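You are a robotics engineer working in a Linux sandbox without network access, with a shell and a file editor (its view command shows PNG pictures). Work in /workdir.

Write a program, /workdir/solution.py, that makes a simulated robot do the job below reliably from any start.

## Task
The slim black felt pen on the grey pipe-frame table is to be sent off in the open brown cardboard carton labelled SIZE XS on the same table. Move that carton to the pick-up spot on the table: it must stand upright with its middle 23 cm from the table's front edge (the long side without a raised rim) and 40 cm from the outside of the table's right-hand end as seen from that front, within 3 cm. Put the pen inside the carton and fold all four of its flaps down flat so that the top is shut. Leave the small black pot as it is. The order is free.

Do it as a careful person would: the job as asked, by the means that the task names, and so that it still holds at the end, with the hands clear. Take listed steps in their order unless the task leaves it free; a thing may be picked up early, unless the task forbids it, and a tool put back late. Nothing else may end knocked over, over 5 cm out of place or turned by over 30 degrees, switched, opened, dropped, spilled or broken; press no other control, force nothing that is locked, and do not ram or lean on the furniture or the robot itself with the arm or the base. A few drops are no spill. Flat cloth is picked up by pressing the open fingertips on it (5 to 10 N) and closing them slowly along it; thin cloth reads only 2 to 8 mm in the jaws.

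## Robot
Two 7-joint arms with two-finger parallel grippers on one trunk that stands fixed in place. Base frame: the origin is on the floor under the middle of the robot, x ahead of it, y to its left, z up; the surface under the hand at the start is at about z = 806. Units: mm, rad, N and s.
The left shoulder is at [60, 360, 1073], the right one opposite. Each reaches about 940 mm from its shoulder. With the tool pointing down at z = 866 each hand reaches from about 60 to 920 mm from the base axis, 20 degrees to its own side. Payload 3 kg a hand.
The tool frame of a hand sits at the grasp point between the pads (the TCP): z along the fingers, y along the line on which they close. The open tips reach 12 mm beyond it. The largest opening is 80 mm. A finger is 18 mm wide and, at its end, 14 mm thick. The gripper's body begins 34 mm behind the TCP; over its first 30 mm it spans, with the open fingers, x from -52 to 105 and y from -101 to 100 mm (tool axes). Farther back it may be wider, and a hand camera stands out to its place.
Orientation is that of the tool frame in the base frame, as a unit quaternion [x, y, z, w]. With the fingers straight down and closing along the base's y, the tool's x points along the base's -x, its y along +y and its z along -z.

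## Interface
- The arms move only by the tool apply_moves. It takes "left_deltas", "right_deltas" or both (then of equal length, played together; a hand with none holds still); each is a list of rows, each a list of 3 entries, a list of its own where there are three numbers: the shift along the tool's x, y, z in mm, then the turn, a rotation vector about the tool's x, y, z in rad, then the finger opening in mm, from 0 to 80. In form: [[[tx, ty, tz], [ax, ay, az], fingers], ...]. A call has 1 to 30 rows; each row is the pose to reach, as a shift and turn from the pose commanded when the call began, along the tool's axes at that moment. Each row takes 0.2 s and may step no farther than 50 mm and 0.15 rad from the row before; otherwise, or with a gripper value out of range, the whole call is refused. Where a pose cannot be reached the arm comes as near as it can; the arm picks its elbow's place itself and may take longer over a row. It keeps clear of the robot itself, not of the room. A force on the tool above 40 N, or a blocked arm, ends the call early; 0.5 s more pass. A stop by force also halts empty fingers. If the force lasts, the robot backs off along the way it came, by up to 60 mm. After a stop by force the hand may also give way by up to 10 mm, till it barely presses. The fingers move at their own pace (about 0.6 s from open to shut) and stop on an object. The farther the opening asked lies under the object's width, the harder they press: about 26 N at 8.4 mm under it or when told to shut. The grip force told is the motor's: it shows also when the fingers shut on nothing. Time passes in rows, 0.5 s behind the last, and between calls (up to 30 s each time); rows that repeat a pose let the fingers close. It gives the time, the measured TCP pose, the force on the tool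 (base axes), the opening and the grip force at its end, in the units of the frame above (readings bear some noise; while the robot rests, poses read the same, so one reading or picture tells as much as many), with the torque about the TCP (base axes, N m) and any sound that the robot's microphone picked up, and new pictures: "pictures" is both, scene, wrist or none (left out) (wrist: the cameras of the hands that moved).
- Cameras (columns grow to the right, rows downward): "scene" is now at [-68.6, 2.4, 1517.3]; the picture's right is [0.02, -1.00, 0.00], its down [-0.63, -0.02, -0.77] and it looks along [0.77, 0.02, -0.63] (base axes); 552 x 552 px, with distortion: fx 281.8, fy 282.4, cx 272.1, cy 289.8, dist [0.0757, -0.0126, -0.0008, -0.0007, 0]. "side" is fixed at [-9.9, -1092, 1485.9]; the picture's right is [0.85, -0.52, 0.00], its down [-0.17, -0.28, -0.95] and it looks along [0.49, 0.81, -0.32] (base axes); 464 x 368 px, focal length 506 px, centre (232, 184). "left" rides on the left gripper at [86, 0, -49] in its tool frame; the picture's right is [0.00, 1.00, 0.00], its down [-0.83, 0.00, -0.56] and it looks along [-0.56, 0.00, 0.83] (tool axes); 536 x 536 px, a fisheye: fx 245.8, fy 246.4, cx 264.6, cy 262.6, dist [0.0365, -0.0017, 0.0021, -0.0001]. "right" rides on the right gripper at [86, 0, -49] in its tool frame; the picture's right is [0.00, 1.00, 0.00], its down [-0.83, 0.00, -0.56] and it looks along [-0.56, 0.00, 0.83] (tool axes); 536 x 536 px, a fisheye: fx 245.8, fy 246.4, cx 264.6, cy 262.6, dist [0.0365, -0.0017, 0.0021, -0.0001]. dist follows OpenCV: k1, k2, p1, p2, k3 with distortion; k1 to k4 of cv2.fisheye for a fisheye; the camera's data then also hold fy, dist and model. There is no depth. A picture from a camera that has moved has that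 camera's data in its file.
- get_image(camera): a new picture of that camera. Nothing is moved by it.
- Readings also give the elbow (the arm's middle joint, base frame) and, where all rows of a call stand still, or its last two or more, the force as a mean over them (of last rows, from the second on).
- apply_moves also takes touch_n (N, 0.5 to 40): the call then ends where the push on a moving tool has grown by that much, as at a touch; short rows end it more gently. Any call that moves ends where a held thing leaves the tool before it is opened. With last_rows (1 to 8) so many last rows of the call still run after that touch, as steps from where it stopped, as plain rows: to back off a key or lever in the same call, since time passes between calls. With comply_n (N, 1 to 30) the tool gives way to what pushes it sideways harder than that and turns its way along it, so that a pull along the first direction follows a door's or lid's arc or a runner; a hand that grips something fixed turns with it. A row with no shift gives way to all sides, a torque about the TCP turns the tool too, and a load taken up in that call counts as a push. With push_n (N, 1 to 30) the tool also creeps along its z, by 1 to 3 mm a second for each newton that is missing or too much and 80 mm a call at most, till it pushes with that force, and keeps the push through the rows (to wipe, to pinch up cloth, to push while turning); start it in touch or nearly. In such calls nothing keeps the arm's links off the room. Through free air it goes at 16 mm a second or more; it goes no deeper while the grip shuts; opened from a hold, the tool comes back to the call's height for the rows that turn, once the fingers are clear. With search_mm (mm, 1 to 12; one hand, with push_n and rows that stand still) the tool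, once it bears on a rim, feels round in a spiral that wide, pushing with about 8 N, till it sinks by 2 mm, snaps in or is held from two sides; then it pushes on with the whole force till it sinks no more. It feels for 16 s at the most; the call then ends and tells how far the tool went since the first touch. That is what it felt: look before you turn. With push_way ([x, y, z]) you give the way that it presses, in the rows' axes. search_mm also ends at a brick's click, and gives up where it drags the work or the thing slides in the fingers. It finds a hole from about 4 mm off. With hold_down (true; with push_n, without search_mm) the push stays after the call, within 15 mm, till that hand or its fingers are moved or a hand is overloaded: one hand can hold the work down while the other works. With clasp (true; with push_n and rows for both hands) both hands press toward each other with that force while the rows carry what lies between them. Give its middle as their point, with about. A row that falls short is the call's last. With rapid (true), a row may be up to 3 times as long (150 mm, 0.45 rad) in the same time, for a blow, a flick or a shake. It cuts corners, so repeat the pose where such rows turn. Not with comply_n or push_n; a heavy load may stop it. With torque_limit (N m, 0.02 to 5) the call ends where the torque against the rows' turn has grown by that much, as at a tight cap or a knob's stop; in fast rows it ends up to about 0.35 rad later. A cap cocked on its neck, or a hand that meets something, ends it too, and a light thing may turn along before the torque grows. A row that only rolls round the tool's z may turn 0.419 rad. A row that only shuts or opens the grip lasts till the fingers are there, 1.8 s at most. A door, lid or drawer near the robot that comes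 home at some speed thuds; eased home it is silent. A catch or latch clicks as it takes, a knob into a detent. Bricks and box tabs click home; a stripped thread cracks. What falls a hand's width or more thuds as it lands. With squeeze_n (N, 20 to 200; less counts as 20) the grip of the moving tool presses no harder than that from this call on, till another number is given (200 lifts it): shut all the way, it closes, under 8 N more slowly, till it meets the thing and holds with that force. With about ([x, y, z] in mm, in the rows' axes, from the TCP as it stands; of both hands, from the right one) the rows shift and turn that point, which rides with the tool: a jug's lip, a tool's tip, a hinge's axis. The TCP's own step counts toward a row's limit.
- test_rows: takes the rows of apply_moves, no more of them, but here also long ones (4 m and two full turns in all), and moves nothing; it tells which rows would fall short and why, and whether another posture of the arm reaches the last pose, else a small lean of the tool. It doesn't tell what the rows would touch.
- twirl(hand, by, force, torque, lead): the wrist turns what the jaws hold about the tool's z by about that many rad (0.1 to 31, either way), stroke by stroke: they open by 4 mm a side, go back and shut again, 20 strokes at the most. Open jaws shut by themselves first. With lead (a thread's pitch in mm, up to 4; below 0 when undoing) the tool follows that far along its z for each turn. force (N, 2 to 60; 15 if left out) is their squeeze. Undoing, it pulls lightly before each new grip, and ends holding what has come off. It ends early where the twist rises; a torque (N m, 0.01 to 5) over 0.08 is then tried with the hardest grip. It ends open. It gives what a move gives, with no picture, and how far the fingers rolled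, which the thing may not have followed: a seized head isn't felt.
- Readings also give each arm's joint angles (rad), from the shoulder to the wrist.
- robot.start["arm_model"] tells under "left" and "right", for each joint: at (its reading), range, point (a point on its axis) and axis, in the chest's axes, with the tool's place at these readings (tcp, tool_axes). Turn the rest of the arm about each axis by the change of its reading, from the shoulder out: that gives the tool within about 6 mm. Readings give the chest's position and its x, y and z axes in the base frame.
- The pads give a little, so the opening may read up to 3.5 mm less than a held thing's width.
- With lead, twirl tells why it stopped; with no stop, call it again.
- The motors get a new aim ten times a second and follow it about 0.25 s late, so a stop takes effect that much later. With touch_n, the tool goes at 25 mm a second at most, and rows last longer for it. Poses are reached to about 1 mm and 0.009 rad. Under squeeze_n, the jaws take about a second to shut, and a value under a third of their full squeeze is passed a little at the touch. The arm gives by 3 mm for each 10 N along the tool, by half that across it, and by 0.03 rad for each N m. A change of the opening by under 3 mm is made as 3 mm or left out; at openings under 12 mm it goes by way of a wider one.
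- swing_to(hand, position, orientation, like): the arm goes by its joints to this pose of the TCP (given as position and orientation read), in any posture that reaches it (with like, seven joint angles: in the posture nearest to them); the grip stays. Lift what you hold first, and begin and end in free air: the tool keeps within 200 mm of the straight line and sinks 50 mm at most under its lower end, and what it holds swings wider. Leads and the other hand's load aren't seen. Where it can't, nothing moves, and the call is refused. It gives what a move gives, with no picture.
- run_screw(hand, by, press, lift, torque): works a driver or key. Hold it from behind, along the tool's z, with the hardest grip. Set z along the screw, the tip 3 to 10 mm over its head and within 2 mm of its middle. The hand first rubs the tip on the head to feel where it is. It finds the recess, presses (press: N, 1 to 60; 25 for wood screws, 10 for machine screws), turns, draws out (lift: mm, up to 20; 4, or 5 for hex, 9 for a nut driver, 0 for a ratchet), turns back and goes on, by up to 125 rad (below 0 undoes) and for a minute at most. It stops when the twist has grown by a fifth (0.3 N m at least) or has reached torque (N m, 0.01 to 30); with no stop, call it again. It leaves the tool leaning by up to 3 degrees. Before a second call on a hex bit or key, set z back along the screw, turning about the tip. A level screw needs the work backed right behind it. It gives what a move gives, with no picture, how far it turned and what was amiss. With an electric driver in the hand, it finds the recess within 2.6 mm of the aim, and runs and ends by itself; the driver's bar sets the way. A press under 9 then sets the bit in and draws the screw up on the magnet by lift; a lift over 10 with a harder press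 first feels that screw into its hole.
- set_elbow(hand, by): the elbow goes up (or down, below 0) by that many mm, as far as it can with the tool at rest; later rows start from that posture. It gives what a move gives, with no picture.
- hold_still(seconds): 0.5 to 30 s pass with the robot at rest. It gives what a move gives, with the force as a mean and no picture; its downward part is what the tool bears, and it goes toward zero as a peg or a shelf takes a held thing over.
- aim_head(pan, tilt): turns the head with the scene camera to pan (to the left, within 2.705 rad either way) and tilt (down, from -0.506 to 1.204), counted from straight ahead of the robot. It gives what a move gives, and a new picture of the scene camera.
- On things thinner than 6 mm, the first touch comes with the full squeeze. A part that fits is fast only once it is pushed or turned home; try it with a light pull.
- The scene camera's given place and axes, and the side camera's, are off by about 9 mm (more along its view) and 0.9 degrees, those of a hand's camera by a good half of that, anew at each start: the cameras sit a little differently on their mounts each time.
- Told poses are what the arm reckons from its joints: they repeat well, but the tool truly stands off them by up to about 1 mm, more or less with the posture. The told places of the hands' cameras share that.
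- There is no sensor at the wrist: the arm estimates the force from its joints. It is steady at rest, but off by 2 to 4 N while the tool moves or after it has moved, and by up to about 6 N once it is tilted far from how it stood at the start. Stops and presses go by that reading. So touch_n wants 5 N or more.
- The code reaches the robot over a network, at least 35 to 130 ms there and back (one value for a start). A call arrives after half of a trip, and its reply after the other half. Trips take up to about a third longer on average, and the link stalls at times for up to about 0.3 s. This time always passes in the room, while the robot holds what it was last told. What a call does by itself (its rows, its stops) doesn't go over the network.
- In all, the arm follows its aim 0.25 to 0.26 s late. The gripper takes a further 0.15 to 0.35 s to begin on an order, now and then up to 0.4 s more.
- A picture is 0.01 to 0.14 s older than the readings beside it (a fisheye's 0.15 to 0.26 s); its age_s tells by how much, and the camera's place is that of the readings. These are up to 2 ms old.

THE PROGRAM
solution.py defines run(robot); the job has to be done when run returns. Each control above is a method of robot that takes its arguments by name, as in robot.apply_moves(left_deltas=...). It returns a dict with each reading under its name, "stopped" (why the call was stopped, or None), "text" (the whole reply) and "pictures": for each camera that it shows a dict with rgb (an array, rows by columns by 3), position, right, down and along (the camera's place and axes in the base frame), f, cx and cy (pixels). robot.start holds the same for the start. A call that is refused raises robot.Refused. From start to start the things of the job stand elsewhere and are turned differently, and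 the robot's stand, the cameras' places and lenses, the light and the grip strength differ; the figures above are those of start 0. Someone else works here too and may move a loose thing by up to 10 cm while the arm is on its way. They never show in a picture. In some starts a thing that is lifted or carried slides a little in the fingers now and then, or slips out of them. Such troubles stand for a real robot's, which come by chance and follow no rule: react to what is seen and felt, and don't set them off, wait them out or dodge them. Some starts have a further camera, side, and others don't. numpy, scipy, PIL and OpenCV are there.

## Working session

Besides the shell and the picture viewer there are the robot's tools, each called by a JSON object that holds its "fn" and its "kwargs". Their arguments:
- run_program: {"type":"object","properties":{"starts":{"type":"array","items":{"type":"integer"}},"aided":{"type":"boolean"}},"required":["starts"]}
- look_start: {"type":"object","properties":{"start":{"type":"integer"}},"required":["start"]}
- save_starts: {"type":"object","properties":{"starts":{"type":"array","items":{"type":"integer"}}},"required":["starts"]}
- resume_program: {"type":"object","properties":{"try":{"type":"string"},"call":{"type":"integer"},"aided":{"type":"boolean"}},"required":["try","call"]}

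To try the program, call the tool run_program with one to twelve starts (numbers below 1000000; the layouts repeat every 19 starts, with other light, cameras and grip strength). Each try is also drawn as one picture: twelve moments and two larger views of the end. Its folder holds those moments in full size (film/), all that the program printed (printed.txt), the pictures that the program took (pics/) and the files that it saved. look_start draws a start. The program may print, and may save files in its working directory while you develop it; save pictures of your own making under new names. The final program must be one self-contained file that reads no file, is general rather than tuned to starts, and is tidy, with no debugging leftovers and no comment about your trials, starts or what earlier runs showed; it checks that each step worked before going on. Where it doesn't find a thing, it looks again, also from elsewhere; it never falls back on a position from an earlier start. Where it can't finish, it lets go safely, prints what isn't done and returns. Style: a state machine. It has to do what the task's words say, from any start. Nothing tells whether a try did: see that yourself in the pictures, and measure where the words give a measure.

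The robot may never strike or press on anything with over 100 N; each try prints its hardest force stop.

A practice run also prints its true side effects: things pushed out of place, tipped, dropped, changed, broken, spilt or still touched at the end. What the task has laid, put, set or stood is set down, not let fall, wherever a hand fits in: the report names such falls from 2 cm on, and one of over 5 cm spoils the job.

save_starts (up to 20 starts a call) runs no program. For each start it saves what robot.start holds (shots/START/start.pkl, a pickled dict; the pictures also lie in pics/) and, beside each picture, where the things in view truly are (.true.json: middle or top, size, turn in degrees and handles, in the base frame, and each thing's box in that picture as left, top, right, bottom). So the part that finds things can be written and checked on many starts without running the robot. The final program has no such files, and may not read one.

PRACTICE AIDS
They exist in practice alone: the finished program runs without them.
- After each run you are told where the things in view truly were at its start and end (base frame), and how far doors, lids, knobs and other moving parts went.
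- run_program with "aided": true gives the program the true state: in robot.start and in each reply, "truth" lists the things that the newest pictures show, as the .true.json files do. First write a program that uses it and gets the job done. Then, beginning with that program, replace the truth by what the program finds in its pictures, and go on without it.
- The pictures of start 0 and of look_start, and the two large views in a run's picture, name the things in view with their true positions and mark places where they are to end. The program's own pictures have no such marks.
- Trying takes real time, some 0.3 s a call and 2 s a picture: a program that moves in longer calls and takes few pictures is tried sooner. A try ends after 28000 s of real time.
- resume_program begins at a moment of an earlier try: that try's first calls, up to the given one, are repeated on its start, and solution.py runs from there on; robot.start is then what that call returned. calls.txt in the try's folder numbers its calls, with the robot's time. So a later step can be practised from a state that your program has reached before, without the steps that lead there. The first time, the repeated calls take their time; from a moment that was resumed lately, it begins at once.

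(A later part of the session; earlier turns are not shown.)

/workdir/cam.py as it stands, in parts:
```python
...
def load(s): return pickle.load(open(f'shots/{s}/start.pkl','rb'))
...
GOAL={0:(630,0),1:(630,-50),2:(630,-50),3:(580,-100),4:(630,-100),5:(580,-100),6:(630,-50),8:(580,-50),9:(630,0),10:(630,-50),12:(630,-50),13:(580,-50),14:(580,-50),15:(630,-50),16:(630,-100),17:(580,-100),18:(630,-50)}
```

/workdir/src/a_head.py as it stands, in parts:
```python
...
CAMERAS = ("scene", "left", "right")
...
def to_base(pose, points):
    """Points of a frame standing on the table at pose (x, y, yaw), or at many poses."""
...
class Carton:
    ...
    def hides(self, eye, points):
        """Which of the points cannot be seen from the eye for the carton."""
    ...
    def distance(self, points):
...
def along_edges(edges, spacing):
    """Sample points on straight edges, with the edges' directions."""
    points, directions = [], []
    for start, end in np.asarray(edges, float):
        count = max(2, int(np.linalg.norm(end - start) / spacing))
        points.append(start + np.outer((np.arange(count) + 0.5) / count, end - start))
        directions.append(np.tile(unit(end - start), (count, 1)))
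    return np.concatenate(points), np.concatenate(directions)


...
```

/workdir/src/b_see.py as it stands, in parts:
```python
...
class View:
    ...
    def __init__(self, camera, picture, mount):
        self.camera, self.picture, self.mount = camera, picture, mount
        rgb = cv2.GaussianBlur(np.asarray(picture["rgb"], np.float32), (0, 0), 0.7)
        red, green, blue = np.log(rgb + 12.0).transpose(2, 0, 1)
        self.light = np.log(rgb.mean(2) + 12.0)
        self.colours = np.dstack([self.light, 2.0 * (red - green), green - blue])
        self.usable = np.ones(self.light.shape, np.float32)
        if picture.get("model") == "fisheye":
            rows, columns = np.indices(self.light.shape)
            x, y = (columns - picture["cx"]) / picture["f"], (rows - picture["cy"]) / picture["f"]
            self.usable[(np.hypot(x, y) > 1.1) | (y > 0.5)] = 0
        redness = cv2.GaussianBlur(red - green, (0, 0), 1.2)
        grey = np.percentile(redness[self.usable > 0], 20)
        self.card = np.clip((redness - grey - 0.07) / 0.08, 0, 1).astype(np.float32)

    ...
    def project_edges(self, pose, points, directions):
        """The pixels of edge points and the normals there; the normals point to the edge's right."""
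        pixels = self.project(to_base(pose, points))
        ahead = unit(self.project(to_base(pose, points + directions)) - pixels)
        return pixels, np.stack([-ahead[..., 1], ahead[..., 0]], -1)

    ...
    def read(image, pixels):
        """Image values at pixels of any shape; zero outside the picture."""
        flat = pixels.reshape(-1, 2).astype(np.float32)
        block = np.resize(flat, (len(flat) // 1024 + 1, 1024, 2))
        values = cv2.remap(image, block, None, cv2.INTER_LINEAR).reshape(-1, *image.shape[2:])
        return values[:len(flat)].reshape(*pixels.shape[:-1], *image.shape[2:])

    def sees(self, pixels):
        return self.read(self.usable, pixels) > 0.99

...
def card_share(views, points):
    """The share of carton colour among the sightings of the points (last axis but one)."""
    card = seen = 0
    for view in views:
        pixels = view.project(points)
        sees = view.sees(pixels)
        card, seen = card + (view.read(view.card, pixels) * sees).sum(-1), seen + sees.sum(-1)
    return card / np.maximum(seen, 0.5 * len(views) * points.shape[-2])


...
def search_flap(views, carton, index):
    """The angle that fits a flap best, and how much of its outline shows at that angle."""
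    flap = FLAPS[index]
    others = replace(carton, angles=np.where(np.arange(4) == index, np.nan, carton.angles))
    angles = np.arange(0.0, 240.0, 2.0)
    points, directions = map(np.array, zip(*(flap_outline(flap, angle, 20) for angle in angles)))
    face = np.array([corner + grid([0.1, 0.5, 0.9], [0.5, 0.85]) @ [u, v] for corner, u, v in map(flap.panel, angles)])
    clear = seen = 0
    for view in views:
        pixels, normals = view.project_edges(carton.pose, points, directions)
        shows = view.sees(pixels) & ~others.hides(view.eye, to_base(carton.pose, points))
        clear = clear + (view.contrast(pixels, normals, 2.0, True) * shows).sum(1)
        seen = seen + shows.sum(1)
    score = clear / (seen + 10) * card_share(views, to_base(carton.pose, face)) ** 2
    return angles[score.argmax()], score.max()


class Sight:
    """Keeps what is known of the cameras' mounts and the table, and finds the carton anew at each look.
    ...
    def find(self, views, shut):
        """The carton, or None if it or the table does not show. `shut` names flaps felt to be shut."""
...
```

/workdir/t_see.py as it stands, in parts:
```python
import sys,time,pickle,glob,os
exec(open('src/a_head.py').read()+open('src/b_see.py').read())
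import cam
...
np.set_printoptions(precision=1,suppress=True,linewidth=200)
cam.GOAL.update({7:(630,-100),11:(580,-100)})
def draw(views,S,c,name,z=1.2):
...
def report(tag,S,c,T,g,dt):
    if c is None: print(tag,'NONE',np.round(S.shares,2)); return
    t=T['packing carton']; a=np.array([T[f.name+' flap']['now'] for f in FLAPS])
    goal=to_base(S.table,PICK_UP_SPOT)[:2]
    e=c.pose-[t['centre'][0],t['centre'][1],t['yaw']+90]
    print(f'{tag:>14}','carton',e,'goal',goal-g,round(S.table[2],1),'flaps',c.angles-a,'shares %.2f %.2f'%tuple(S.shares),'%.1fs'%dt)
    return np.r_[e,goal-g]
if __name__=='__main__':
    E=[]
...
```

```bash
cd /workdir && cat exp/lib.py exp/e5.py cam.py kin.py
```

```text
import numpy as np, cv2, pickle
from scipy.spatial.transform import Rotation as Rot
np.set_printoptions(precision=1,suppress=True,linewidth=200)
DOWN=np.diag([-1.,1,-1])
def rot(axis,deg): return Rot.from_euler(axis,deg,degrees=True).as_matrix()
class Bot:
    def __init__(s,robot):
        s.r=robot; s.last=robot.start; s.grip={h:robot.start[h+'_width'] for h in('left','right')}
        s.grip={h:float(min(80,max(0,round(v)))) for h,v in s.grip.items()}
        s.T={}; s.note(robot.start)
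    def note(s,rep):
        s.last=rep
        tr=rep.get('truth')
        if tr:
            for t in (tr['things'] if isinstance(tr,dict) else tr): s.T[t['name']]=t
        return rep
    def pose(s,h): return np.array(s.last[h+'_position'],float),Rot.from_quat(s.last[h+'_orientation']).as_matrix()
    def dense(s,plans,step,turn):
        n=len(next(iter(plans.values()))); cur={h:s.pose(h) for h in plans}; out={h:[] for h in plans}
        for i in range(n):
            k=1
            for h in plans:
                p,R=plans[h][i][:2]
                k=max(k,int(np.ceil(np.linalg.norm(p-cur[h][0])/step)),int(np.ceil(Rot.from_matrix(cur[h][1].T@R).magnitude()/turn)))
            for h in plans:
                p,R=plans[h][i][:2]; p=np.array(p,float)
                if len(plans[h][i])>2: s.grip[h]=float(plans[h][i][2])
                p0,R0=cur[h]; w=Rot.from_matrix(R0.T@R).as_rotvec()
                for j in range(1,k+1): out[h].append((p0+(p-p0)*j/k,R0@Rot.from_rotvec(w*j/k).as_matrix(),s.grip[h]))
                cur[h]=(p,R)
        return out
    def rows(s,base,poses):
        p0,R0=base
        return [[(R0.T@(p-p0)).tolist(),Rot.from_matrix(R0.T@R).as_rotvec().tolist(),g] for p,R,g in poses]
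    def go(s,step=40,turn=0.12,pictures=None,opts={},**plans):
        d=s.dense(plans,step,turn); n=len(next(iter(d.values())))
        for i in range(0,n,30):
            kw={h+'_deltas':s.rows(s.pose(h),d[h][i:i+30]) for h in d}
            if pictures and i+30>=n: kw['pictures']=pictures
            rep=s.note(s.r.apply_moves(**kw,**opts))
            if rep['stopped']: print('STOP',rep['stopped']); break
            if any(np.linalg.norm(s.pose(h)[0]-d[h][min(n,i+30)-1][0])>10 for h in d): print('SHORT',rep['text'][:300]); break
        for h in d:
            e=s.pose(h)[0]-d[h][-1][0]; a=Rot.from_matrix(s.pose(h)[1].T@d[h][-1][1]).magnitude()
            print(f"  t={rep['clock']:.1f}",h,s.pose(h)[0],'err',e,round(a,3),'F',rep[h+'_force'],'w',rep[h+'_width'],'q',rep[h+'_joint angles'])
        return rep
    def state(s,tag='',cam='scene'):
        if cam:
            rep=s.r.get_image(camera=cam); 
            tr=rep.get('truth')
            if tr:
                for t in (tr['things'] if isinstance(tr,dict) else tr): s.T[t['name']]=t
        c=s.T['packing carton']
        print('##',tag,c['centre'],c['yaw'],c['tilt'],{k[:-5]:v['now'] for k,v in s.T.items() if 'flap' in k},s.T.get('slim felt pen',{}).get('centre'))
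UP=np.array([0,0,1.])
def run(robot):
    b=Bot(robot); b.state('start',None); rec=[]
    def look(tag):
        P={}
        for cam in('scene','left','right'):
            r=robot.get_image(camera=cam); P[cam]=r['pictures'][cam]
            for t in r['truth']: b.T[t['name']]=t
        if not rec: print('get_image keys',list(r))
        rec.append(dict(tag=tag,pictures=P,truth=dict(b.T),read={k:v for k,v in b.last.items() if k not in('pictures','truth')})); pickle.dump(rec,open('looks.pkl','wb'))
        b.state(tag,None)
        c=np.array(b.T['packing carton']['centre']); c[2]=0
        return c
    def park():
        return {h:[(np.array([480,sg*330,1290.]),DOWN,80)] for h,sg in(('left',1),('right',-1))}
    b.go(**park()); c=look('park')
    t=b.T.get('pipe table',{'top':[630,-170]})['top']; goal=np.array([t[0],t[1]+120,0.])
    def hands(c,dy,z,tilt=10):
        return {h:[(np.array([c[0],c[1]+sg*dy,z]),rot('x',-sg*tilt)@rot('z',-sg*90)@DOWN,80)] for h,sg in(('left',1),('right',-1))}
    b.go(**hands(c,140,1190)); c=look('hover')
    b.go(**hands(c,120,1080))
    b.go(**hands(c,120,1002),step=10); b.state('in')
    b.go(**hands(c,144,1002),step=4)
    b.go(**hands(goal,143,1002),step=10)
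    b.go(**hands(goal,125,1002),step=5)
    b.go(**hands(goal,140,1190)); b.go(**park()); c=look('moved')
    def grasp():
        pen=b.T['slim felt pen']; p=np.array(pen['centre']); yaw=(pen['yaw']+90)%180-90
        R=rot('z',yaw)@rot('y',13)@DOWN
        y=R[:,1]*np.sign(R[1,1]); p=p-(22*y if p[1]-goal[1]>590 else 0); p[2]=821.5
        return p,R
    p,R=grasp()
    b.go(left=[(np.array([p[0],p[1],1200]),R),(p+[0,0,130],R)]); look('pen hover')
    p,R=grasp()
    b.go(left=[(p+[0,0,130],R),(p+[0,0,25],R)],step=25)
    b.go(left=[(p,R)],step=4,opts=dict(touch_n=8))
    b.go(left=[(p,R,0)]*2); print('grip',b.last['left_gripper_force'])
    b.go(left=[(p+[0,0,30],R)],step=10)
    b.go(left=[(np.array([p[0],p[1],1190]),R)],step=25); c=look('lifted')
    R=rot('y',13)@DOWN
    b.go(left=[(c+[12,38,1190],R)],step=25); b.note(robot.set_elbow(hand='left',by=100))
    b.go(left=[(c+[12,38,850],R)],step=25)
    b.go(left=[(c+[12,38,820],R)],step=2,opts=dict(touch_n=6)); b.state('down','left')
    p=b.pose('left')[0]
    b.go(left=[(p+[0,0,1],R,40)]*2)
    b.go(left=[(p+[0,0,150],R)],step=25,pictures='wrist')
    b.go(left=[(p+[0,0,370],R)],pictures='wrist')
    b.go(**park()); c=look('pen in')
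    def fold(name,h,o,half,L,zh,yaw,w,off,tmin,tmax):
        o=np.array(o,float); a=np.cross(UP,o); H=c+o*half+UP*zh
        th0=b.T[name+' flap']['now']
        def pose(th,away=0,back=0):
            tau=np.clip(th-100,tmin,tmax); t=np.radians(th); be=np.radians(th-90-tau); bp=max(be,0)
            d=-np.cos(t)*o+np.sin(t)*UP; n=np.sin(t)*o+np.cos(t)*UP
            u=-np.cos(bp)*d+np.sin(bp)*n; m=np.sin(bp)*d+np.cos(bp)*n
            R=Rot.from_rotvec(a*np.radians(tau)).as_matrix()@rot('z',yaw)@DOWN
            tip=H+L*d+22*u+(9*np.cos(min(be,0))+2+away)*m+off*np.array([0,1,0])
            y=R[:,1]*np.sign(R[:,1]@o)
            return tip-(12+back)*R[:,2]-((w/2+7)*y if w else 0),R,w
        p,R,_=pose(th0,18,45)
        b.go(**{h:[(np.array([p[0],p[1],max(p[2],1175)]),R,w),(p,R)]}); None
        b.go(**{h:[pose(th0,18)]},step=15)
        b.go(**{h:[pose(th) for th in np.linspace(th0,25,int((th0-25)/7))]},step=15); b.state(name+' swept')
        R=rot('z',yaw)@DOWN; q=H-85*o+UP*14; p=b.pose(h)
        b.go(**{h:[(p[0]+UP*15,p[1],0),(q+UP*65,R,0),(q+UP*8,R)]},step=15)
        b.go(**{h:[(q-UP*6,R)]},step=1.5,opts=dict(touch_n=6)); b.state(name+' pressed')
        b.go(**{h:[(q+UP*210,R)]})
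        r=b.note(robot.swing_to(hand=h,position=park()[h][0][0].tolist(),orientation=[0,1,0,0],like=[0.07,-0.39,0,1.92,0,1.62,0.07])); print('swing',r['clock'],r[h+'_position'],r[h+'_joint angles'])
        b.go(**park())
    fold('left','left',[0,1,0],158,117,1020,-90,0,0,5,60); c=look('left shut')
    fold('right','right',[0,-1,0],158,117,1020,90,0,0,5,60); c=look('right shut')
    fold('back','right',[1,0,0],121,120,1022,90,80,-110,-10,-10); c=look('back shut')
    fold('front','right',[-1,0,0],121,120,1022,0,0,0,0,25); c=look('front shut')
    print('goal',goal,'\n'*1)
import numpy as np, cv2, pickle, json, glob
def project(c,P):
    P=np.asarray(P,float); d=P-np.asarray(c['position'])
    x=d@np.asarray(c['right']); y=d@np.asarray(c['down']); z=d@np.asarray(c['along'])
    fy=c.get('fy',c['f']); k=c.get('dist',[0]*5)
    if c.get('model')=='fisheye':
        r=np.hypot(x,y)+1e-9; t=np.arctan2(r,z); t2=t*t
        s=t*(1+t2*(k[0]+t2*(k[1]+t2*(k[2]+t2*k[3]))))/r
        u,v=x*s,y*s
    else:
        z=np.maximum(z,1e-3); a,b=x/z,y/z; r2=np.minimum(a*a+b*b,4)
        g=1+r2*(k[0]+r2*(k[1]+r2*k[4]))
        u=a*g+2*k[2]*a*b+k[3]*(r2+2*a*a); v=b*g+k[2]*(r2+2*b*b)+2*k[3]*a*b
    return np.stack([c['f']*u+c['cx'],fy*v+c['cy']],-1)
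def ortho(c,z,x0=250,x1=1000,y0=-550,y1=850,res=2):
    xs=np.arange(x1,x0,-res); ys=np.arange(y1,y0,-res)
    Y,X=np.meshgrid(ys,xs); uv=project(c,np.stack([X,Y,np.full(X.shape,z)],-1)).astype(np.float32)
    return cv2.remap(c['rgb'],uv[...,0],uv[...,1],cv2.INTER_LINEAR)
def load(s): return pickle.load(open(f'shots/{s}/start.pkl','rb'))
def truth(s):
    T={}
    for f in glob.glob(f'shots/{s}/pics/*.true.json'):
        for t in json.load(open(f))['things']: T[t['name']]=t
    return T
GOAL={0:(630,0),1:(630,-50),2:(630,-50),3:(580,-100),4:(630,-100),5:(580,-100),6:(630,-50),8:(580,-50),9:(630,0),10:(630,-50),12:(630,-50),13:(580,-50),14:(580,-50),15:(630,-50),16:(630,-100),17:(580,-100),18:(630,-50)}
import numpy as np, pickle
from scipy.spatial.transform import Rotation as Rot
from scipy.optimize import least_squares
M=pickle.load(open('/workdir/shots/0/start.pkl','rb'))['arm_model']
CH=np.array([0,0,1073.])
def fk(h,q):
    m=M[h]; R=np.eye(3); t=np.zeros(3); pts=[];axs=[]
    for i in range(7):
        p=np.array(m['point'][i]);a=np.array(m['axis'][i]);a=a/np.linalg.norm(a)
        pts.append(R@p+t+CH); axs.append(R@a)
        Q=Rot.from_rotvec(a*(q[i]-m['at'][i])).as_matrix()
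        t=R@(p-Q@p)+t; R=R@Q
    return R@np.array(m['tcp'])+t+CH, R@np.array(m['tool_axes']).T, np.array(pts), np.array(axs)
def ik(h,p,R,q0=None,q3=None):
    rg=np.array(M[h]['range']); q0=np.array(M[h]['at'] if q0 is None else q0)
    def f(q):
        P,Q,_,_=fk(h,q)
        return np.r_[P-p,300*Rot.from_matrix(Q.T@R).as_rotvec(),0.3*(q-q0), 0 if q3 is None else 10*(q[2]-q3)]
    r=least_squares(f,np.clip(q0,rg[:,0]+1e-3,rg[:,1]-1e-3),bounds=(rg[:,0],rg[:,1]))
    return r.x,np.linalg.norm(r.fun[:6])
```

```bash
cd /workdir && sed -i 's|count = max(2, int(np.linalg.norm(end - start) / spacing))|count = max(2, round(np.linalg.norm(end - start) / spacing + 0.01))|' src/a_head.py && python3 t_see.py $(seq 0 18)
```

```text
             0 carton [ 2.9 -2.9  0.1] goal [5.3 0.4] 0.0 flaps [ 0.4  0.2 -1.8  1.1] shares 0.81 0.78 2.5s
             1 carton [3.6 0.3 0.2] goal [7.8 4.8] 0.4 flaps [ 0.2 -0.6  1.7  1.3] shares 0.75 0.71 2.7s
             2 carton [-6.5 -4.5 -0.4] goal [0.2 0.4] 0.1 flaps [  -1.    -1.  -116.    -2.1] shares 0.75 0.67 2.5s
             3 carton [ 0.9 -3.3  0.4] goal [4.6 0. ] 0.1 flaps [  -2.    -2.4 -113.3 -112.7] shares 0.77 0.70 2.5s
             4 carton [-0.9 -6.3 -0.5] goal [ 4.7 -4. ] -0.3 flaps [ 0.4 -1.1  0.6  0.8] shares 0.68 0.77 2.5s
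             5 carton [-1.6 -3.4  0.1] goal [ 1.9 -0.7] 0.2 flaps [ 0.3 -0.6  1.1  1.4] shares 0.82 0.72 2.5s
             6 carton [-3.1  1.6  0. ] goal [1.6 4.4] 0.1 flaps [ 0.2 -0.9  0.8  1.5] shares 0.73 0.76 2.7s
             7 carton [ 2.7 -1.7  0.2] goal [7.6 3.8] 0.3 flaps [  -0.6    0.1 -113.8    1.8] shares 0.67 0.60 2.4s
             8 carton [ 0.4 -1.2 -0.2] goal [5.2 2.4] -0.2 flaps [-0.4  0.5  1.6  0.8] shares 0.86 0.74 2.5s
             9 carton [-6.3  1.8  0.5] goal [-2.9  5.1] 0.3 flaps [   0.    -0.7 -120.3 -118.9] shares 0.49 0.57 2.5s
            10 carton [-0.2 -3.6 -0. ] goal [5.5 0.5] 0.0 flaps [0.2 0.1 0.6 1. ] shares 0.78 0.74 2.5s
            11 carton [-0.7 -9.4  0.1] goal [ 4.2 46.9] 0.2 flaps [  -2.    -1.9 -115.4 -114.8] shares 0.73 0.61 2.4s
            12 carton [ 1.7 -1.5  0. ] goal [ 3.6 -0.8] -0.4 flaps [  -0.7   -1.  -112.1 -111.3] shares 0.58 0.68 2.4s
            13 carton [-3.5  0.7  0. ] goal [0.8 3.4] 0.1 flaps [0.1 0.  0.1 1.2] shares 0.84 0.72 2.7s
            14 carton [-0.2 -2.3  0.3] goal [ 1.7 -1.1] 0.3 flaps [ 0.2 -0.9  0.5  1.4] shares 0.87 0.73 2.5s
            15 carton [-6.1 -5.  -0.1] goal [ 2.8 -0.5] -0.0 flaps [  -0.9   -0.9 -115.9   -2.7] shares 0.75 0.65 2.5s
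            16 carton [ 0.8 -3.8  0.3] goal [ 5.2 -2.1] 0.3 flaps [-0.9  0.   2.   0.7] shares 0.65 0.71 2.4s
            17 carton [-0.5 -6.5  0.2] goal [ 1.7 -3.1] 0.1 flaps [  -0.6   -0.9 -114.9    1.5] shares 0.81 0.70 2.4s
            18 carton [-5.9 -2.1  0.2] goal [-4.2 -2.7] 0.4 flaps [  -0.    -2.  -117.5 -116.4] shares 0.83 0.69 2.4s
mean [-1.2 -2.8  0.1  3.   3. ] std [ 3.1  2.8  0.2  3.1 10.7]
```

```bash
cd /workdir && sed -i 's|11:(580,-100)|11:(580,-50)|' t_see.py && python3 -c "
from PIL import Image
a=[Image.open(f'v/fit{s}.png') for s in (3,9)]
im=Image.new('RGB',(a[0].width,a[0].height*2))
for i,x in enumerate(a): im.paste(x,(0,i*x.height))
im.save('v/tmp.png')"
```

```text
(no output)
```

View /workdir/v/tmp.png

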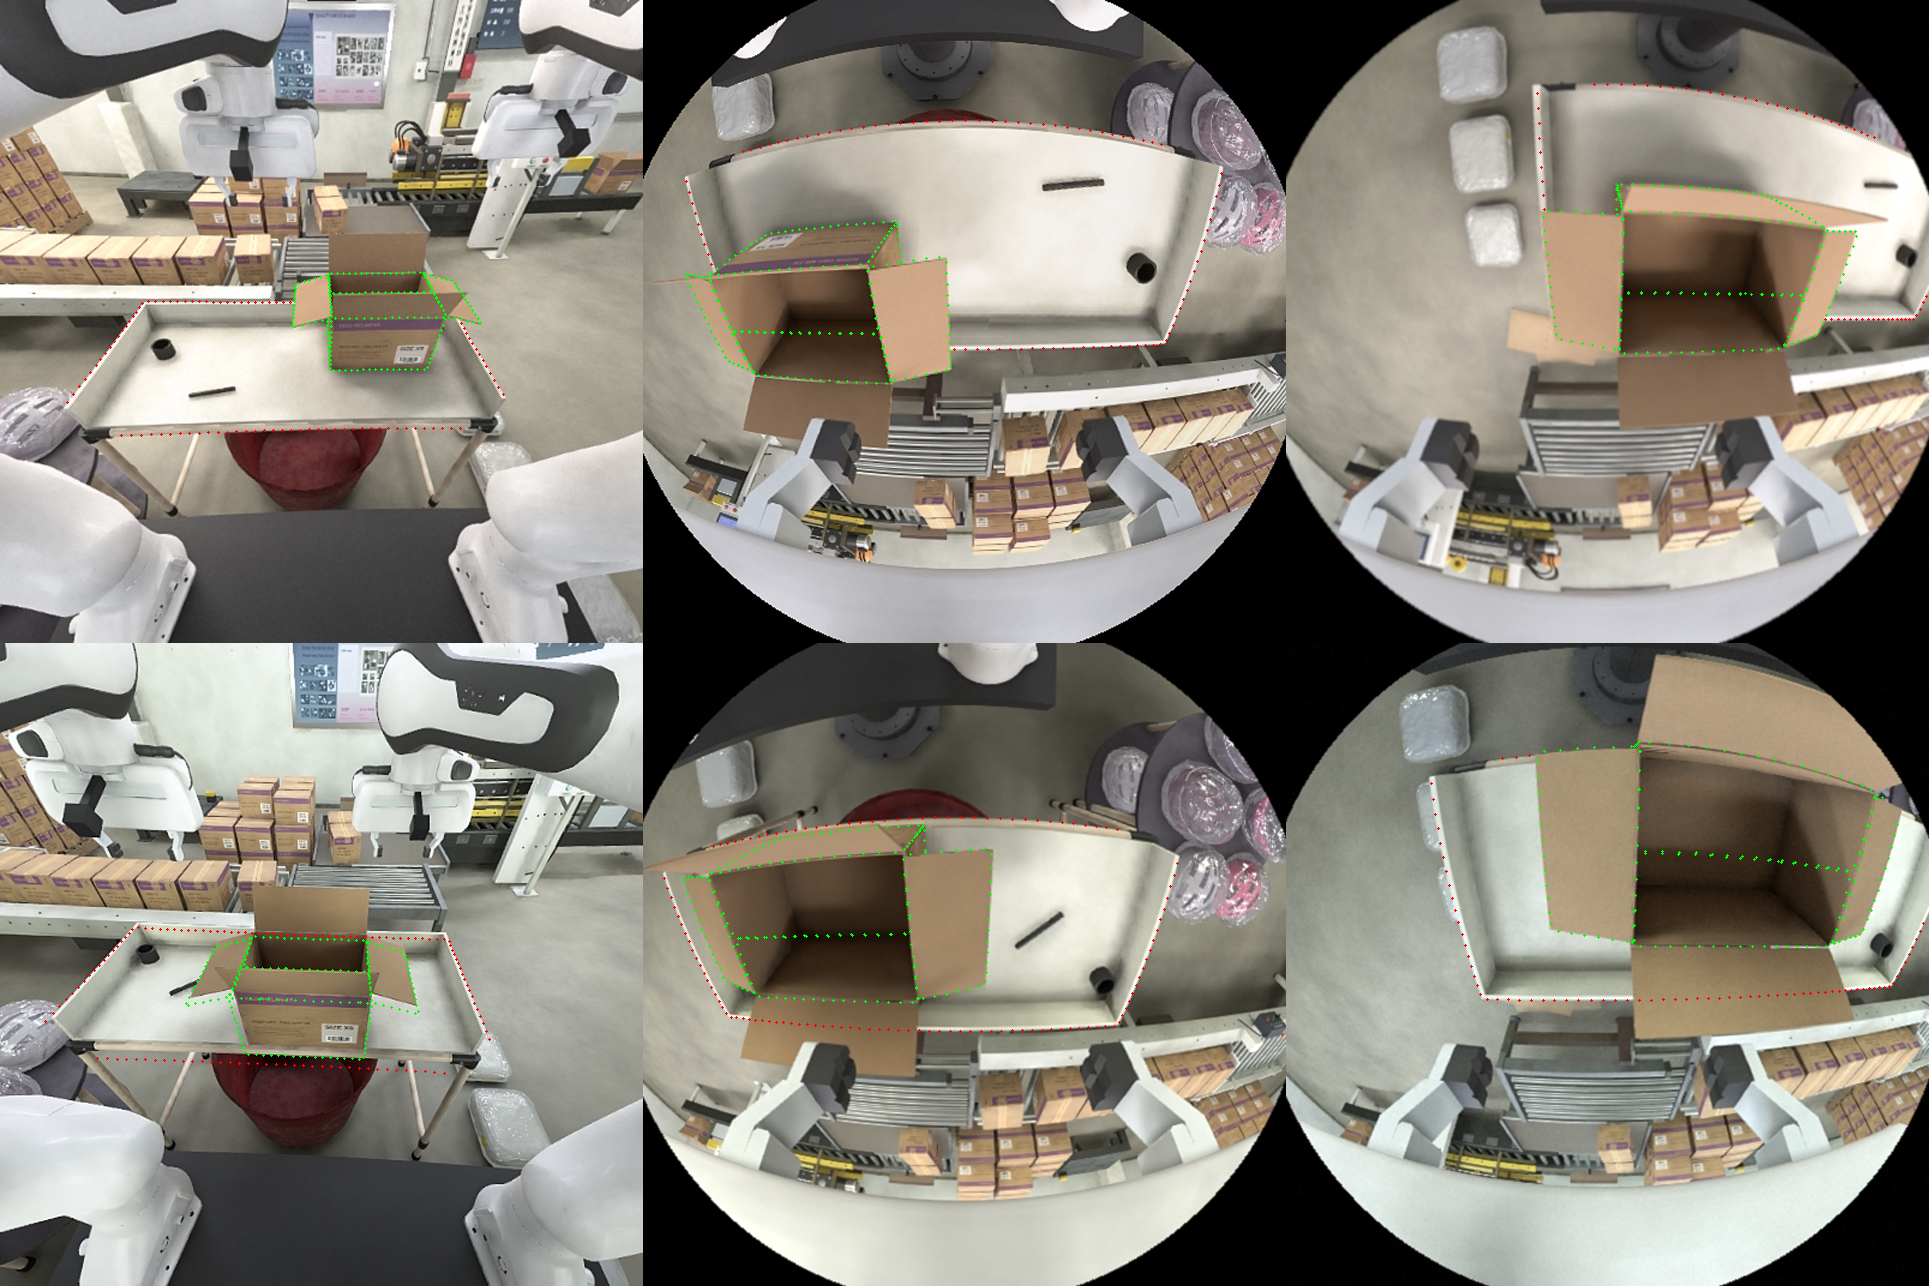

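```bash
cd /workdir && python3 - <<'E'
s=open('src/b_see.py').read()
s=s.replace("""    clear = seen = 0
    for view in views:
        pixels, normals = view.project_edges(carton.pose, points, directions)
        shows = view.sees(pixels) & ~others.hides(view.eye, to_base(carton.pose, points))
""","""    places = to_base(carton.pose, points)
    own = Carton(carton.pose).distance(places) > 12
    clear = seen = 0
    for view in views:
        pixels, normals = view.project_edges(carton.pose, points, directions)
        shows = own & view.sees(pixels) & ~others.hides(view.eye, places)
""")
open('src/b_see.py','w').write(s)
E
python3 t_see.py $(seq 0 18)
```

```text
             0 carton [ 2.8 -3.   0.1] goal [5.2 0.5] 0.0 flaps [ 0.4  0.2 -1.8  1.1] shares 0.81 0.78 2.4s
             1 carton [3.6 0.3 0.2] goal [7.8 4.8] 0.4 flaps [ 0.2 -0.6  1.7  1.3] shares 0.75 0.71 2.3s
             2 carton [-7.9 -0.8 -0.1] goal [-0.   1.8] 0.1 flaps [  0.9  -1.6 -88.3  -2.4] shares 0.79 0.64 2.5s
             3 carton [-0.7 -4.4 -0.1] goal [ 3.8 -3.5] 0.0 flaps [-1.2 -1.8  2.4  1.1] shares 0.78 0.71 2.6s
             4 carton [-0.9 -6.3 -0.5] goal [ 4.7 -4. ] -0.3 flaps [ 0.4 -1.1  0.6  0.8] shares 0.68 0.77 2.4s
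             5 carton [-1.7 -3.4  0.1] goal [ 1.9 -0.6] 0.2 flaps [ 0.3 -0.6  1.2  1.3] shares 0.82 0.72 2.3s
             6 carton [-3.1  1.4  0. ] goal [1.7 4.2] 0.1 flaps [ 0.1 -0.9  0.8  1.4] shares 0.73 0.75 2.4s
             7 carton [ 2.7 -0.7  0.4] goal [7.1 4.5] 0.3 flaps [ -0.2   0.7 120.1   2. ] shares 0.68 0.64 2.4s
             8 carton [ 0.4 -1.2 -0.2] goal [5.2 2.4] -0.2 flaps [-0.4  0.5  1.6  0.8] shares 0.86 0.74 2.5s
             9 carton [-5.4  2.4  0.1] goal [-2.8  4.6] 0.2 flaps [  0.1  -1.5   1.9 -11. ] shares 0.55 0.58 2.5s
            10 carton [-0.2 -3.6 -0. ] goal [5.5 0.5] 0.0 flaps [0.2 0.1 0.6 1. ] shares 0.78 0.74 2.4s
            11 carton [-3.1 -7.4 -0. ] goal [ 3.2 -5.2] 0.2 flaps [ -1.   -1.6 -85.1  -2.1] shares 0.73 0.62 2.4s
            12 carton [ 0.5 -3.7 -0.4] goal [ 3.9 -1.6] -0.4 flaps [-0.5 -0.6 -1.  -0.9] shares 0.59 0.71 2.4s
            13 carton [-3.5  0.8  0. ] goal [0.8 3.4] 0.1 flaps [0.2 0.  0.1 1.2] shares 0.84 0.73 2.4s
            14 carton [-0.1 -2.7  0.3] goal [ 1.7 -1.2] 0.3 flaps [ 0.1 -0.7  0.4  1.4] shares 0.87 0.73 2.5s
            15 carton [-6.6 -4.1  0. ] goal [ 2.5 -0.2] -0.0 flaps [ -0.1  -0.8 -92.2  -2.6] shares 0.75 0.61 2.6s
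            16 carton [ 0.8 -3.8  0.3] goal [ 5.2 -2.1] 0.3 flaps [-0.9  0.   2.   0.7] shares 0.65 0.71 2.6s
            17 carton [-0.5 -4.8  0.1] goal [ 1.6 -2.4] 0.1 flaps [  0.5  -0.4 -90.3   1.7] shares 0.82 0.69 2.5s
            18 carton [-6.5 -2.6  0.3] goal [-4.6 -1.4] 0.3 flaps [ 0.  -1.3  1.8  0.8] shares 0.84 0.72 2.4s
mean [-1.5 -2.5  0.   2.9  0.2] std [3.2 2.5 0.2 3.1 3. ]
```

```bash
cd /workdir && cat > t_dbg.py <<'E'
exec(open('t_see.py').read().split("if __name__")[0])
rows=[]
for s in (2,7,17):
    d=cam.load(s); S=Sight(); views=[S.view(k,d['pictures'][k]) for k in CAMERAS]
    c=S.find(views,()); c.angles[2]=114
    rows.append(np.vstack([draw(views,S,c,None,1.0),np.hstack([np.dstack([v.card[:536,:536]*255]*3).astype(np.uint8) for v in views])]) if s==2 else draw(views,S,c,None,1.0))
Image.fromarray(np.vstack(rows)).save('v/tmp.png')
E
python3 t_dbg.py
```

```text
(no output)
```

View /workdir/v/tmp.png

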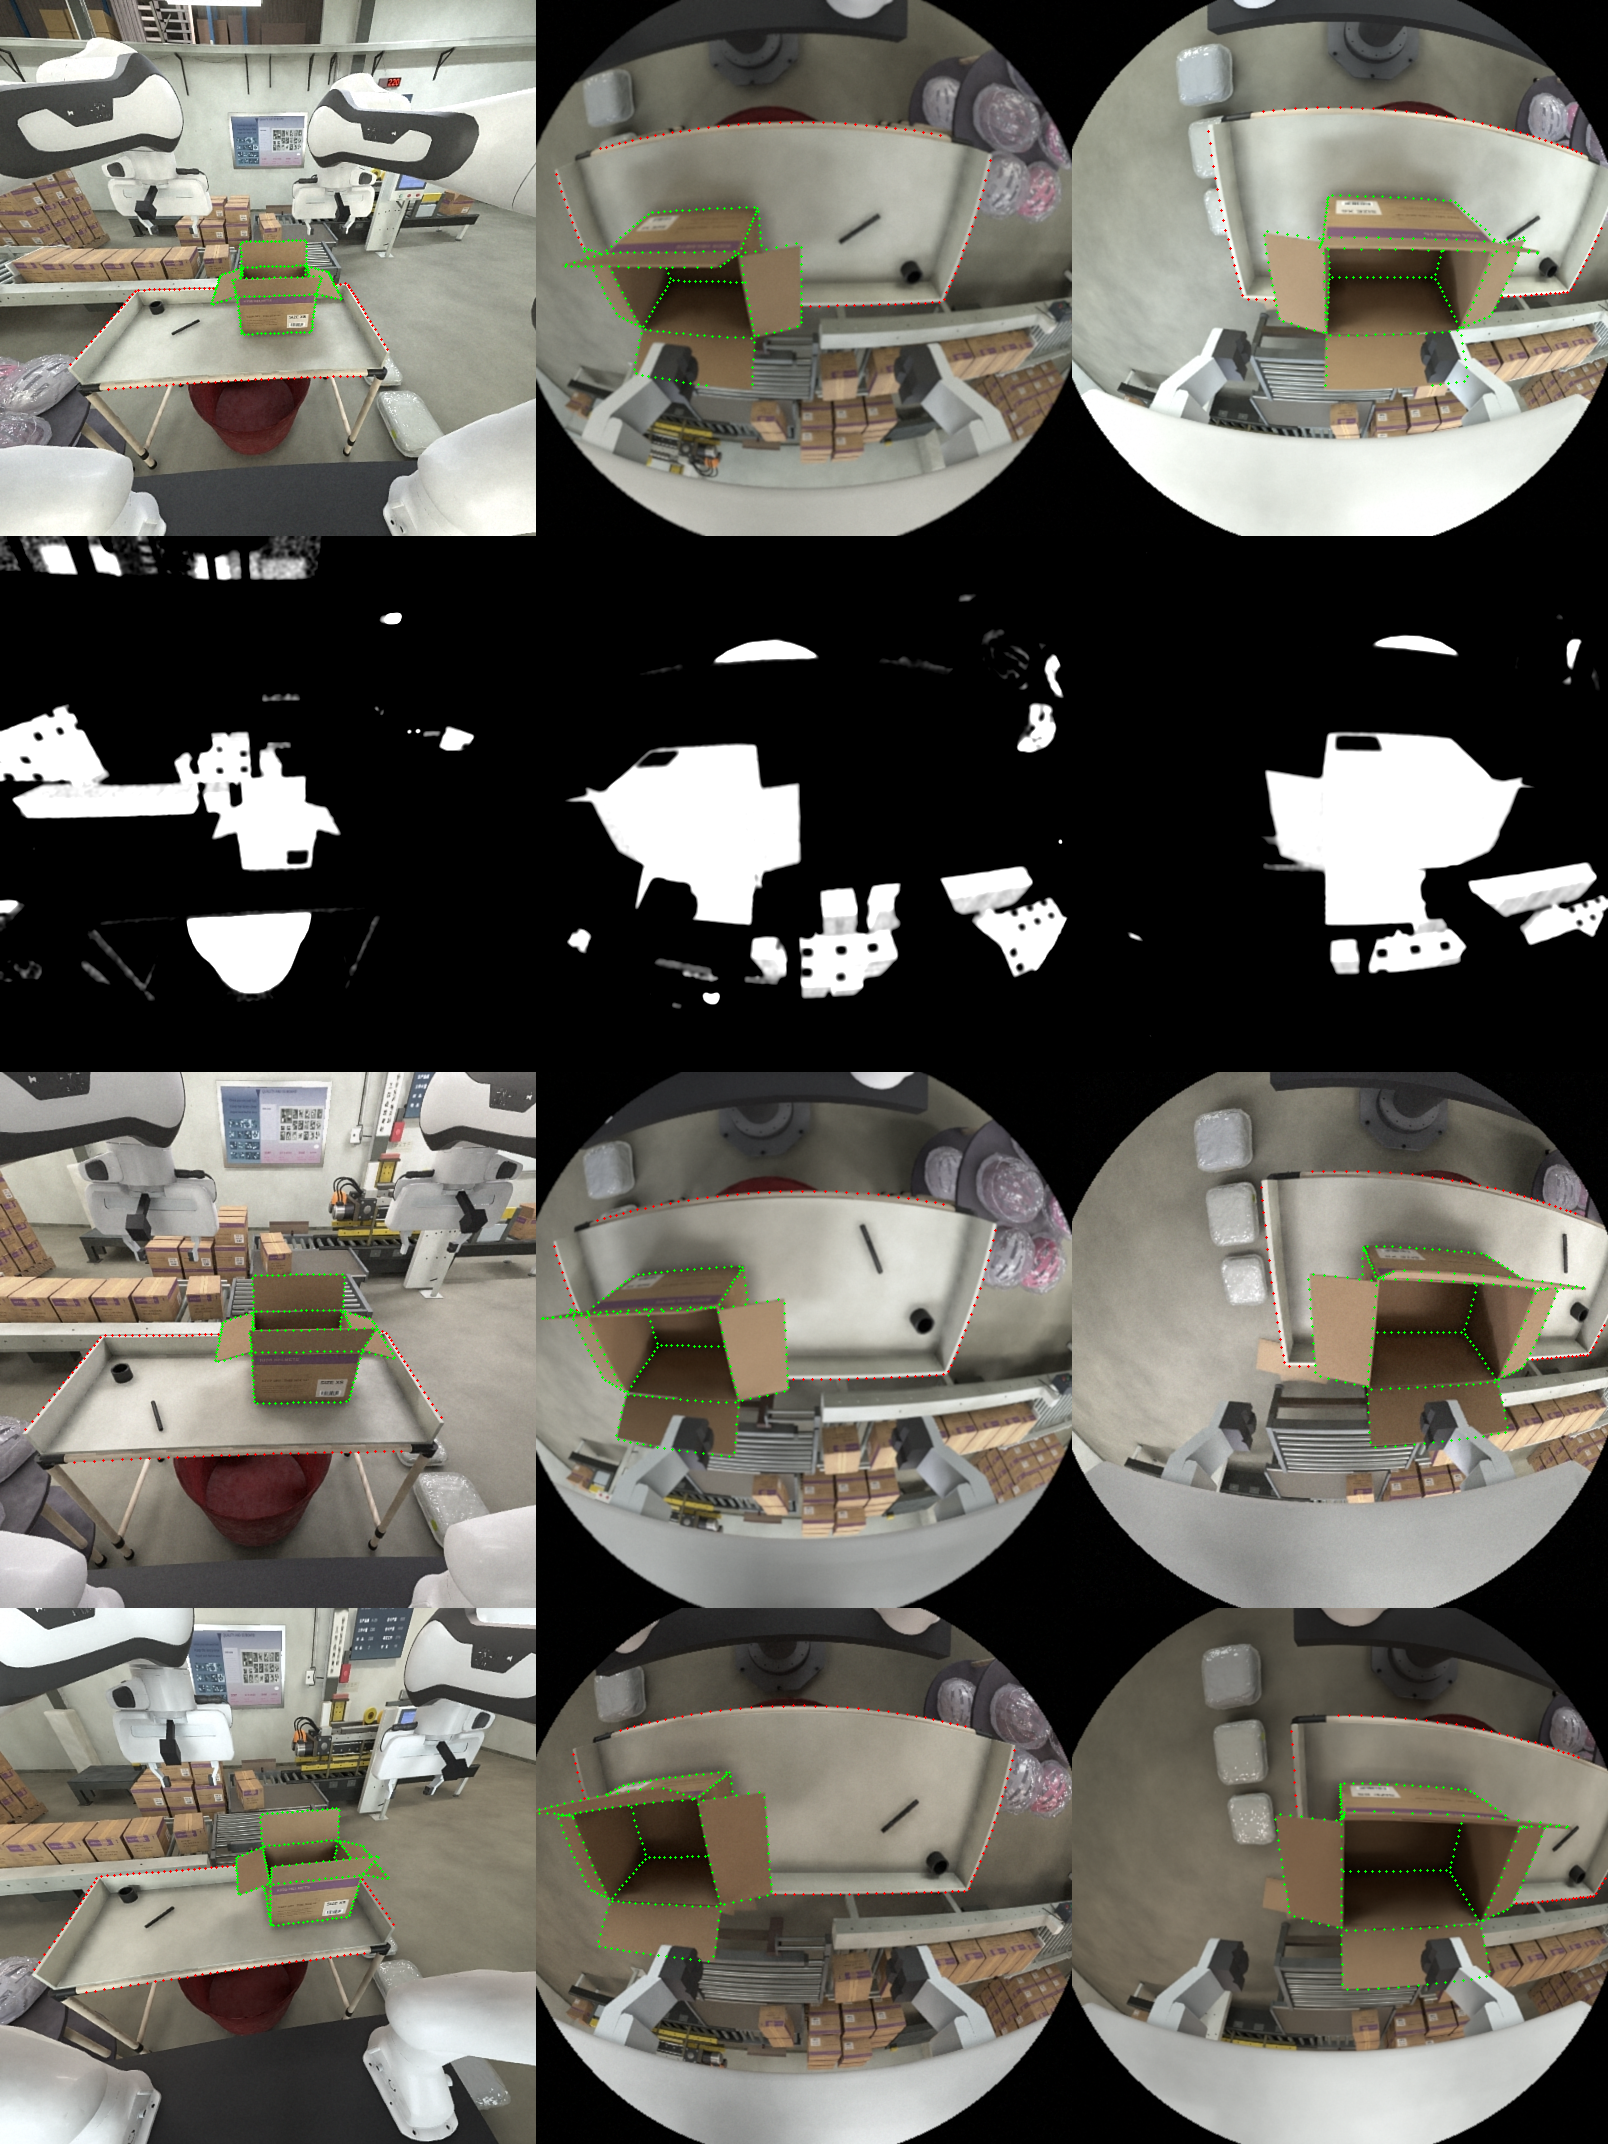

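```bash
cd /workdir && python3 - <<'E'
s=open('src/b_see.py').read()
s=s.replace("""            self.usable[(np.hypot(x, y) > 1.1) | (y > 0.5)] = 0
""","""            fingers = (y > 0.28) & (np.abs(x) > 0.33) & (np.abs(x) < 0.45 + 0.8 * y)
            self.usable[(np.hypot(x, y) > 1.1) | (y > 0.62) | fingers] = 0
""")
s=s.replace("np.maximum(seen, 0.5 * len(views) * points.shape[-2])","np.maximum(seen, points.shape[-2])")
open('src/b_see.py','w').write(s)
E
cat > t_looks.py <<'E'
exec(open('t_see.py').read().split("if __name__")[0])
E=[]
for f in sys.argv[1:]:
    rec=pickle.load(open(f,'rb')); s=int(f.split('start')[1].split('/')[0]); S=Sight(); shut=[]
    print(f)
    for i,r in enumerate(rec):
        if r['tag'] in('pen hover','lifted'): continue
        if 'shut' in r['tag']: shut.append(r['tag'].split()[0])
        t0=time.time(); views=[S.view(k,r['pictures'][k]) for k in CAMERAS]
        c=S.find(views,shut); e=report(r['tag'],S,c,r['truth'],cam.GOAL[s%19],time.time()-t0)
        if c: E.append(e); draw(views,S,c,f'v/fit{s}_{i}.png')
print('mean',np.mean(E,0),'std',np.std(E,0))
E
python3 t_see.py $(seq 0 18) > a.txt & python3 t_looks.py runs/010_start{21,24,26}/looks.pkl > b.txt; wait; cat a.txt b.txt
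```

```text
             0 carton [ 2.8 -2.9  0.1] goal [5.2 0.5] 0.0 flaps [ 0.4  0.2 -1.5  1.1] shares 0.81 0.78 2.7s
             1 carton [3.6 0.1 0.3] goal [7.9 4.5] 0.4 flaps [ 0.1 -0.6  1.8  1.2] shares 0.74 0.73 2.4s
             2 carton [-6.2 -3.1 -0.2] goal [-0.   0.6] 0.1 flaps [-0.3 -1.1  4.3 -1.9] shares 0.78 0.69 2.3s
             3 carton [-1.2 -4.6 -0. ] goal [ 3.9 -3.8] 0.0 flaps [-1.4 -1.9  0.8  0.8] shares 0.78 0.73 2.2s
             4 carton [-0.9 -6.3 -0.5] goal [ 4.7 -4. ] -0.3 flaps [ 0.5 -1.   1.   0.8] shares 0.68 0.78 2.4s
             5 carton [-1.7 -3.4  0.1] goal [ 1.9 -0.7] 0.2 flaps [ 0.3 -0.6  1.1  1.3] shares 0.82 0.73 2.4s
             6 carton [-3.1  1.4  0. ] goal [1.7 4.2] 0.1 flaps [ 0.1 -0.9  0.8  1.4] shares 0.73 0.76 2.4s
             7 carton [ 2.9 -0.4  0.3] goal [7.2 4.5] 0.3 flaps [-0.   0.5  3.1  2. ] shares 0.68 0.65 2.5s
             8 carton [ 0.4 -1.2 -0.2] goal [5.2 2.4] -0.2 flaps [-0.4  0.5  1.5  0.8] shares 0.86 0.73 2.5s
             9 carton [-5.4  2.5  0.1] goal [-2.9  4.7] 0.2 flaps [  0.1  -1.4   2.  -11. ] shares 0.56 0.59 2.6s
            10 carton [-0.1 -3.5 -0. ] goal [5.4 0.6] 0.0 flaps [0.4 0.2 1.1 1. ] shares 0.78 0.72 2.6s
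            11 carton [ 1.6 -6.7  0.1] goal [ 4.4 -3.7] 0.2 flaps [-0.3 -0.5  2.7  0. ] shares 0.73 0.64 2.5s
            12 carton [ 0.4 -3.9 -0.3] goal [3.5 0.1] -0.3 flaps [-0.2 -0.6  0.2 -0.7] shares 0.66 0.76 2.4s
            13 carton [-3.5  0.9  0. ] goal [0.7 3.4] 0.1 flaps [ 0.3 -0.   0.2  1.2] shares 0.84 0.73 2.7s
            14 carton [-0.2 -2.7  0.3] goal [ 1.6 -1.1] 0.3 flaps [ 0.1 -0.7  0.4  1.4] shares 0.87 0.74 2.3s
            15 carton [-6.3 -3.7  0.1] goal [2.1 0. ] -0.1 flaps [ 0.  -0.8  2.8 -2.5] shares 0.75 0.68 2.4s
            16 carton [ 1.  -3.7  0.3] goal [ 4.8 -1.8] 0.2 flaps [-0.8  0.   2.4  0.7] shares 0.67 0.71 2.5s
            17 carton [-0.7 -6.2  0.2] goal [ 1.7 -2.7] 0.1 flaps [-0.5 -0.8 -0.5  1.5] shares 0.81 0.75 2.5s
            18 carton [-6.4 -2.7  0.3] goal [-4.5 -1.5] 0.3 flaps [ 0.  -1.4  1.8  0.8] shares 0.84 0.72 2.5s
mean [-1.2 -2.6  0.1  2.9  0.3] std [3.1 2.5 0.2 3.1 2.9]
runs/010_start21/looks.pkl
          park carton [ 6.5  4.  -0.1] goal [12.   7.5] 0.0 flaps [   0.1   -0.2 -109.7 -108.9] shares 0.73 0.58 2.7s
         hover carton [0.6 2.3 0.1] goal [5.3 4.3] -0.1 flaps [ 0.2 -1.2 -1.2 -1.4] shares 0.52 0.66 1.7s
         moved carton [1.1 2.  0. ] goal [5.3 3.9] -0.2 flaps [ 0.3 -1.1 -2.7 -3.4] shares 0.74 0.71 1.6s
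        pen in carton [ 1.5  2.2 -0.1] goal [5.4 3.5] -0.2 flaps [ 0.3 -1.5 -0.9  2.5] shares 0.73 0.69 1.6s
     left shut carton [1.9 1.7 0. ] goal [5.5 3.4] -0.2 flaps [-1.3 -1.4 -1.1  2.8] shares 0.73 0.71 1.5s
    right shut carton [1.9 0.6 0. ] goal [5.6 3.3] -0.2 flaps [-1.2 -0.8 -1.1  2.8] shares 0.71 0.72 1.8s
     back shut carton [ 2.   0.5 -0. ] goal [5.4 3.4] -0.2 flaps [  -0.8   -0.9    0.6 -117.3] shares 0.71 0.62 1.8s
    front shut carton [-2.8  0.3 -0.2] goal [5.1 3.5] -0.1 flaps [ 6.4  6.5 -0.2  0.7] shares 0.71 0.60 1.7s
runs/010_start24/looks.pkl
          park carton [ 3.3  0.9 -0.1] goal [ 9.5 17.3] -0.2 flaps [-1.3 -2.3 -1.4  4.5] shares 0.64 0.73 2.5s
         hover carton [ 0.5 -1.3 -0.2] goal [ 7.5 16.3] -0.1 flaps [-0.7 -1.8  3.7 -1.9] shares 0.46 0.74 1.7s
         moved carton [ 0.7 -1.1  0. ] goal [5.6 4.5] -0.2 flaps [-0.9 -0.7 -2.9  2.2] shares 0.64 0.76 1.6s
        pen in carton [-0.6 -1.5 -0.1] goal [5.  3.4] -0.2 flaps [-0.9 -0.9  0.9  0.9] shares 0.72 0.76 1.7s
     left shut carton [ 1.  -0.2 -0.2] goal [4.7 3. ] -0.2 flaps [-0.  -1.1 -1.8  2.2] shares 0.73 0.74 1.8s
    right shut carton [ 1.1 -0.6 -0.3] goal [4.7 2.9] -0.2 flaps [ 0.   0.3 -2.1  1.8] shares 0.74 0.78 1.7s
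     back shut carton [ 1.3 -0.8 -0.3] goal [4.5 2.8] -0.2 flaps [  -0.3    0.6    0.8 -112.5] shares 0.73 0.63 1.7s
    front shut carton [-0.8 -1.1 -0.3] goal [4.5 2.9] -0.1 flaps [ 5.   5.1  2.  -0.3] shares 0.75 0.70 1.8s
runs/010_start26/looks.pkl
          park carton [-2.5 -1.9 -0.1] goal [2.5 1.2] 0.1 flaps [-0.5 -0.8  2.  -1.2] shares 0.74 0.70 2.5s
         hover carton [-1.1  1.7  0.1] goal [4.1 3.6] 0.0 flaps [ 1.5 -1.3  1.9 -0.6] shares 0.55 0.68 1.6s
         moved carton [ 0.2 -0.6  0. ] goal [4.  3.9] -0.0 flaps [-0.7 -0.3 -1.3 -4.3] shares 0.74 0.67 1.6s
        pen in carton [ 1.1 -0.2 -0.1] goal [4.2 3.8] -0.0 flaps [-0.1 -0.   0.3  2.1] shares 0.75 0.75 1.6s
     left shut carton [ 2.1 -0.1 -0.2] goal [4.6 3.2] -0.1 flaps [-0.2  0.  -1.3  2.6] shares 0.76 0.72 1.7s
    right shut carton [ 1.6 -0.7 -0.2] goal [4.6 3.1] -0.1 flaps [-0.   0.3 -1.4  2.5] shares 0.75 0.76 1.7s
     back shut carton [ 2.2 -0.9 -0.2] goal [4.4 3.2] -0.1 flaps [   0.2    0.5    0.8 -121.1] shares 0.76 0.64 1.7s
    front shut carton [-3.3 -1.2 -0.4] goal [4.1 3.1] -0.1 flaps [-5.5 -7.8  0.3  1.3] shares 0.77 0.66 1.7s
mean [ 0.8  0.2 -0.1  5.3  4.6] std [2.  1.4 0.1 1.9 3.8]
```

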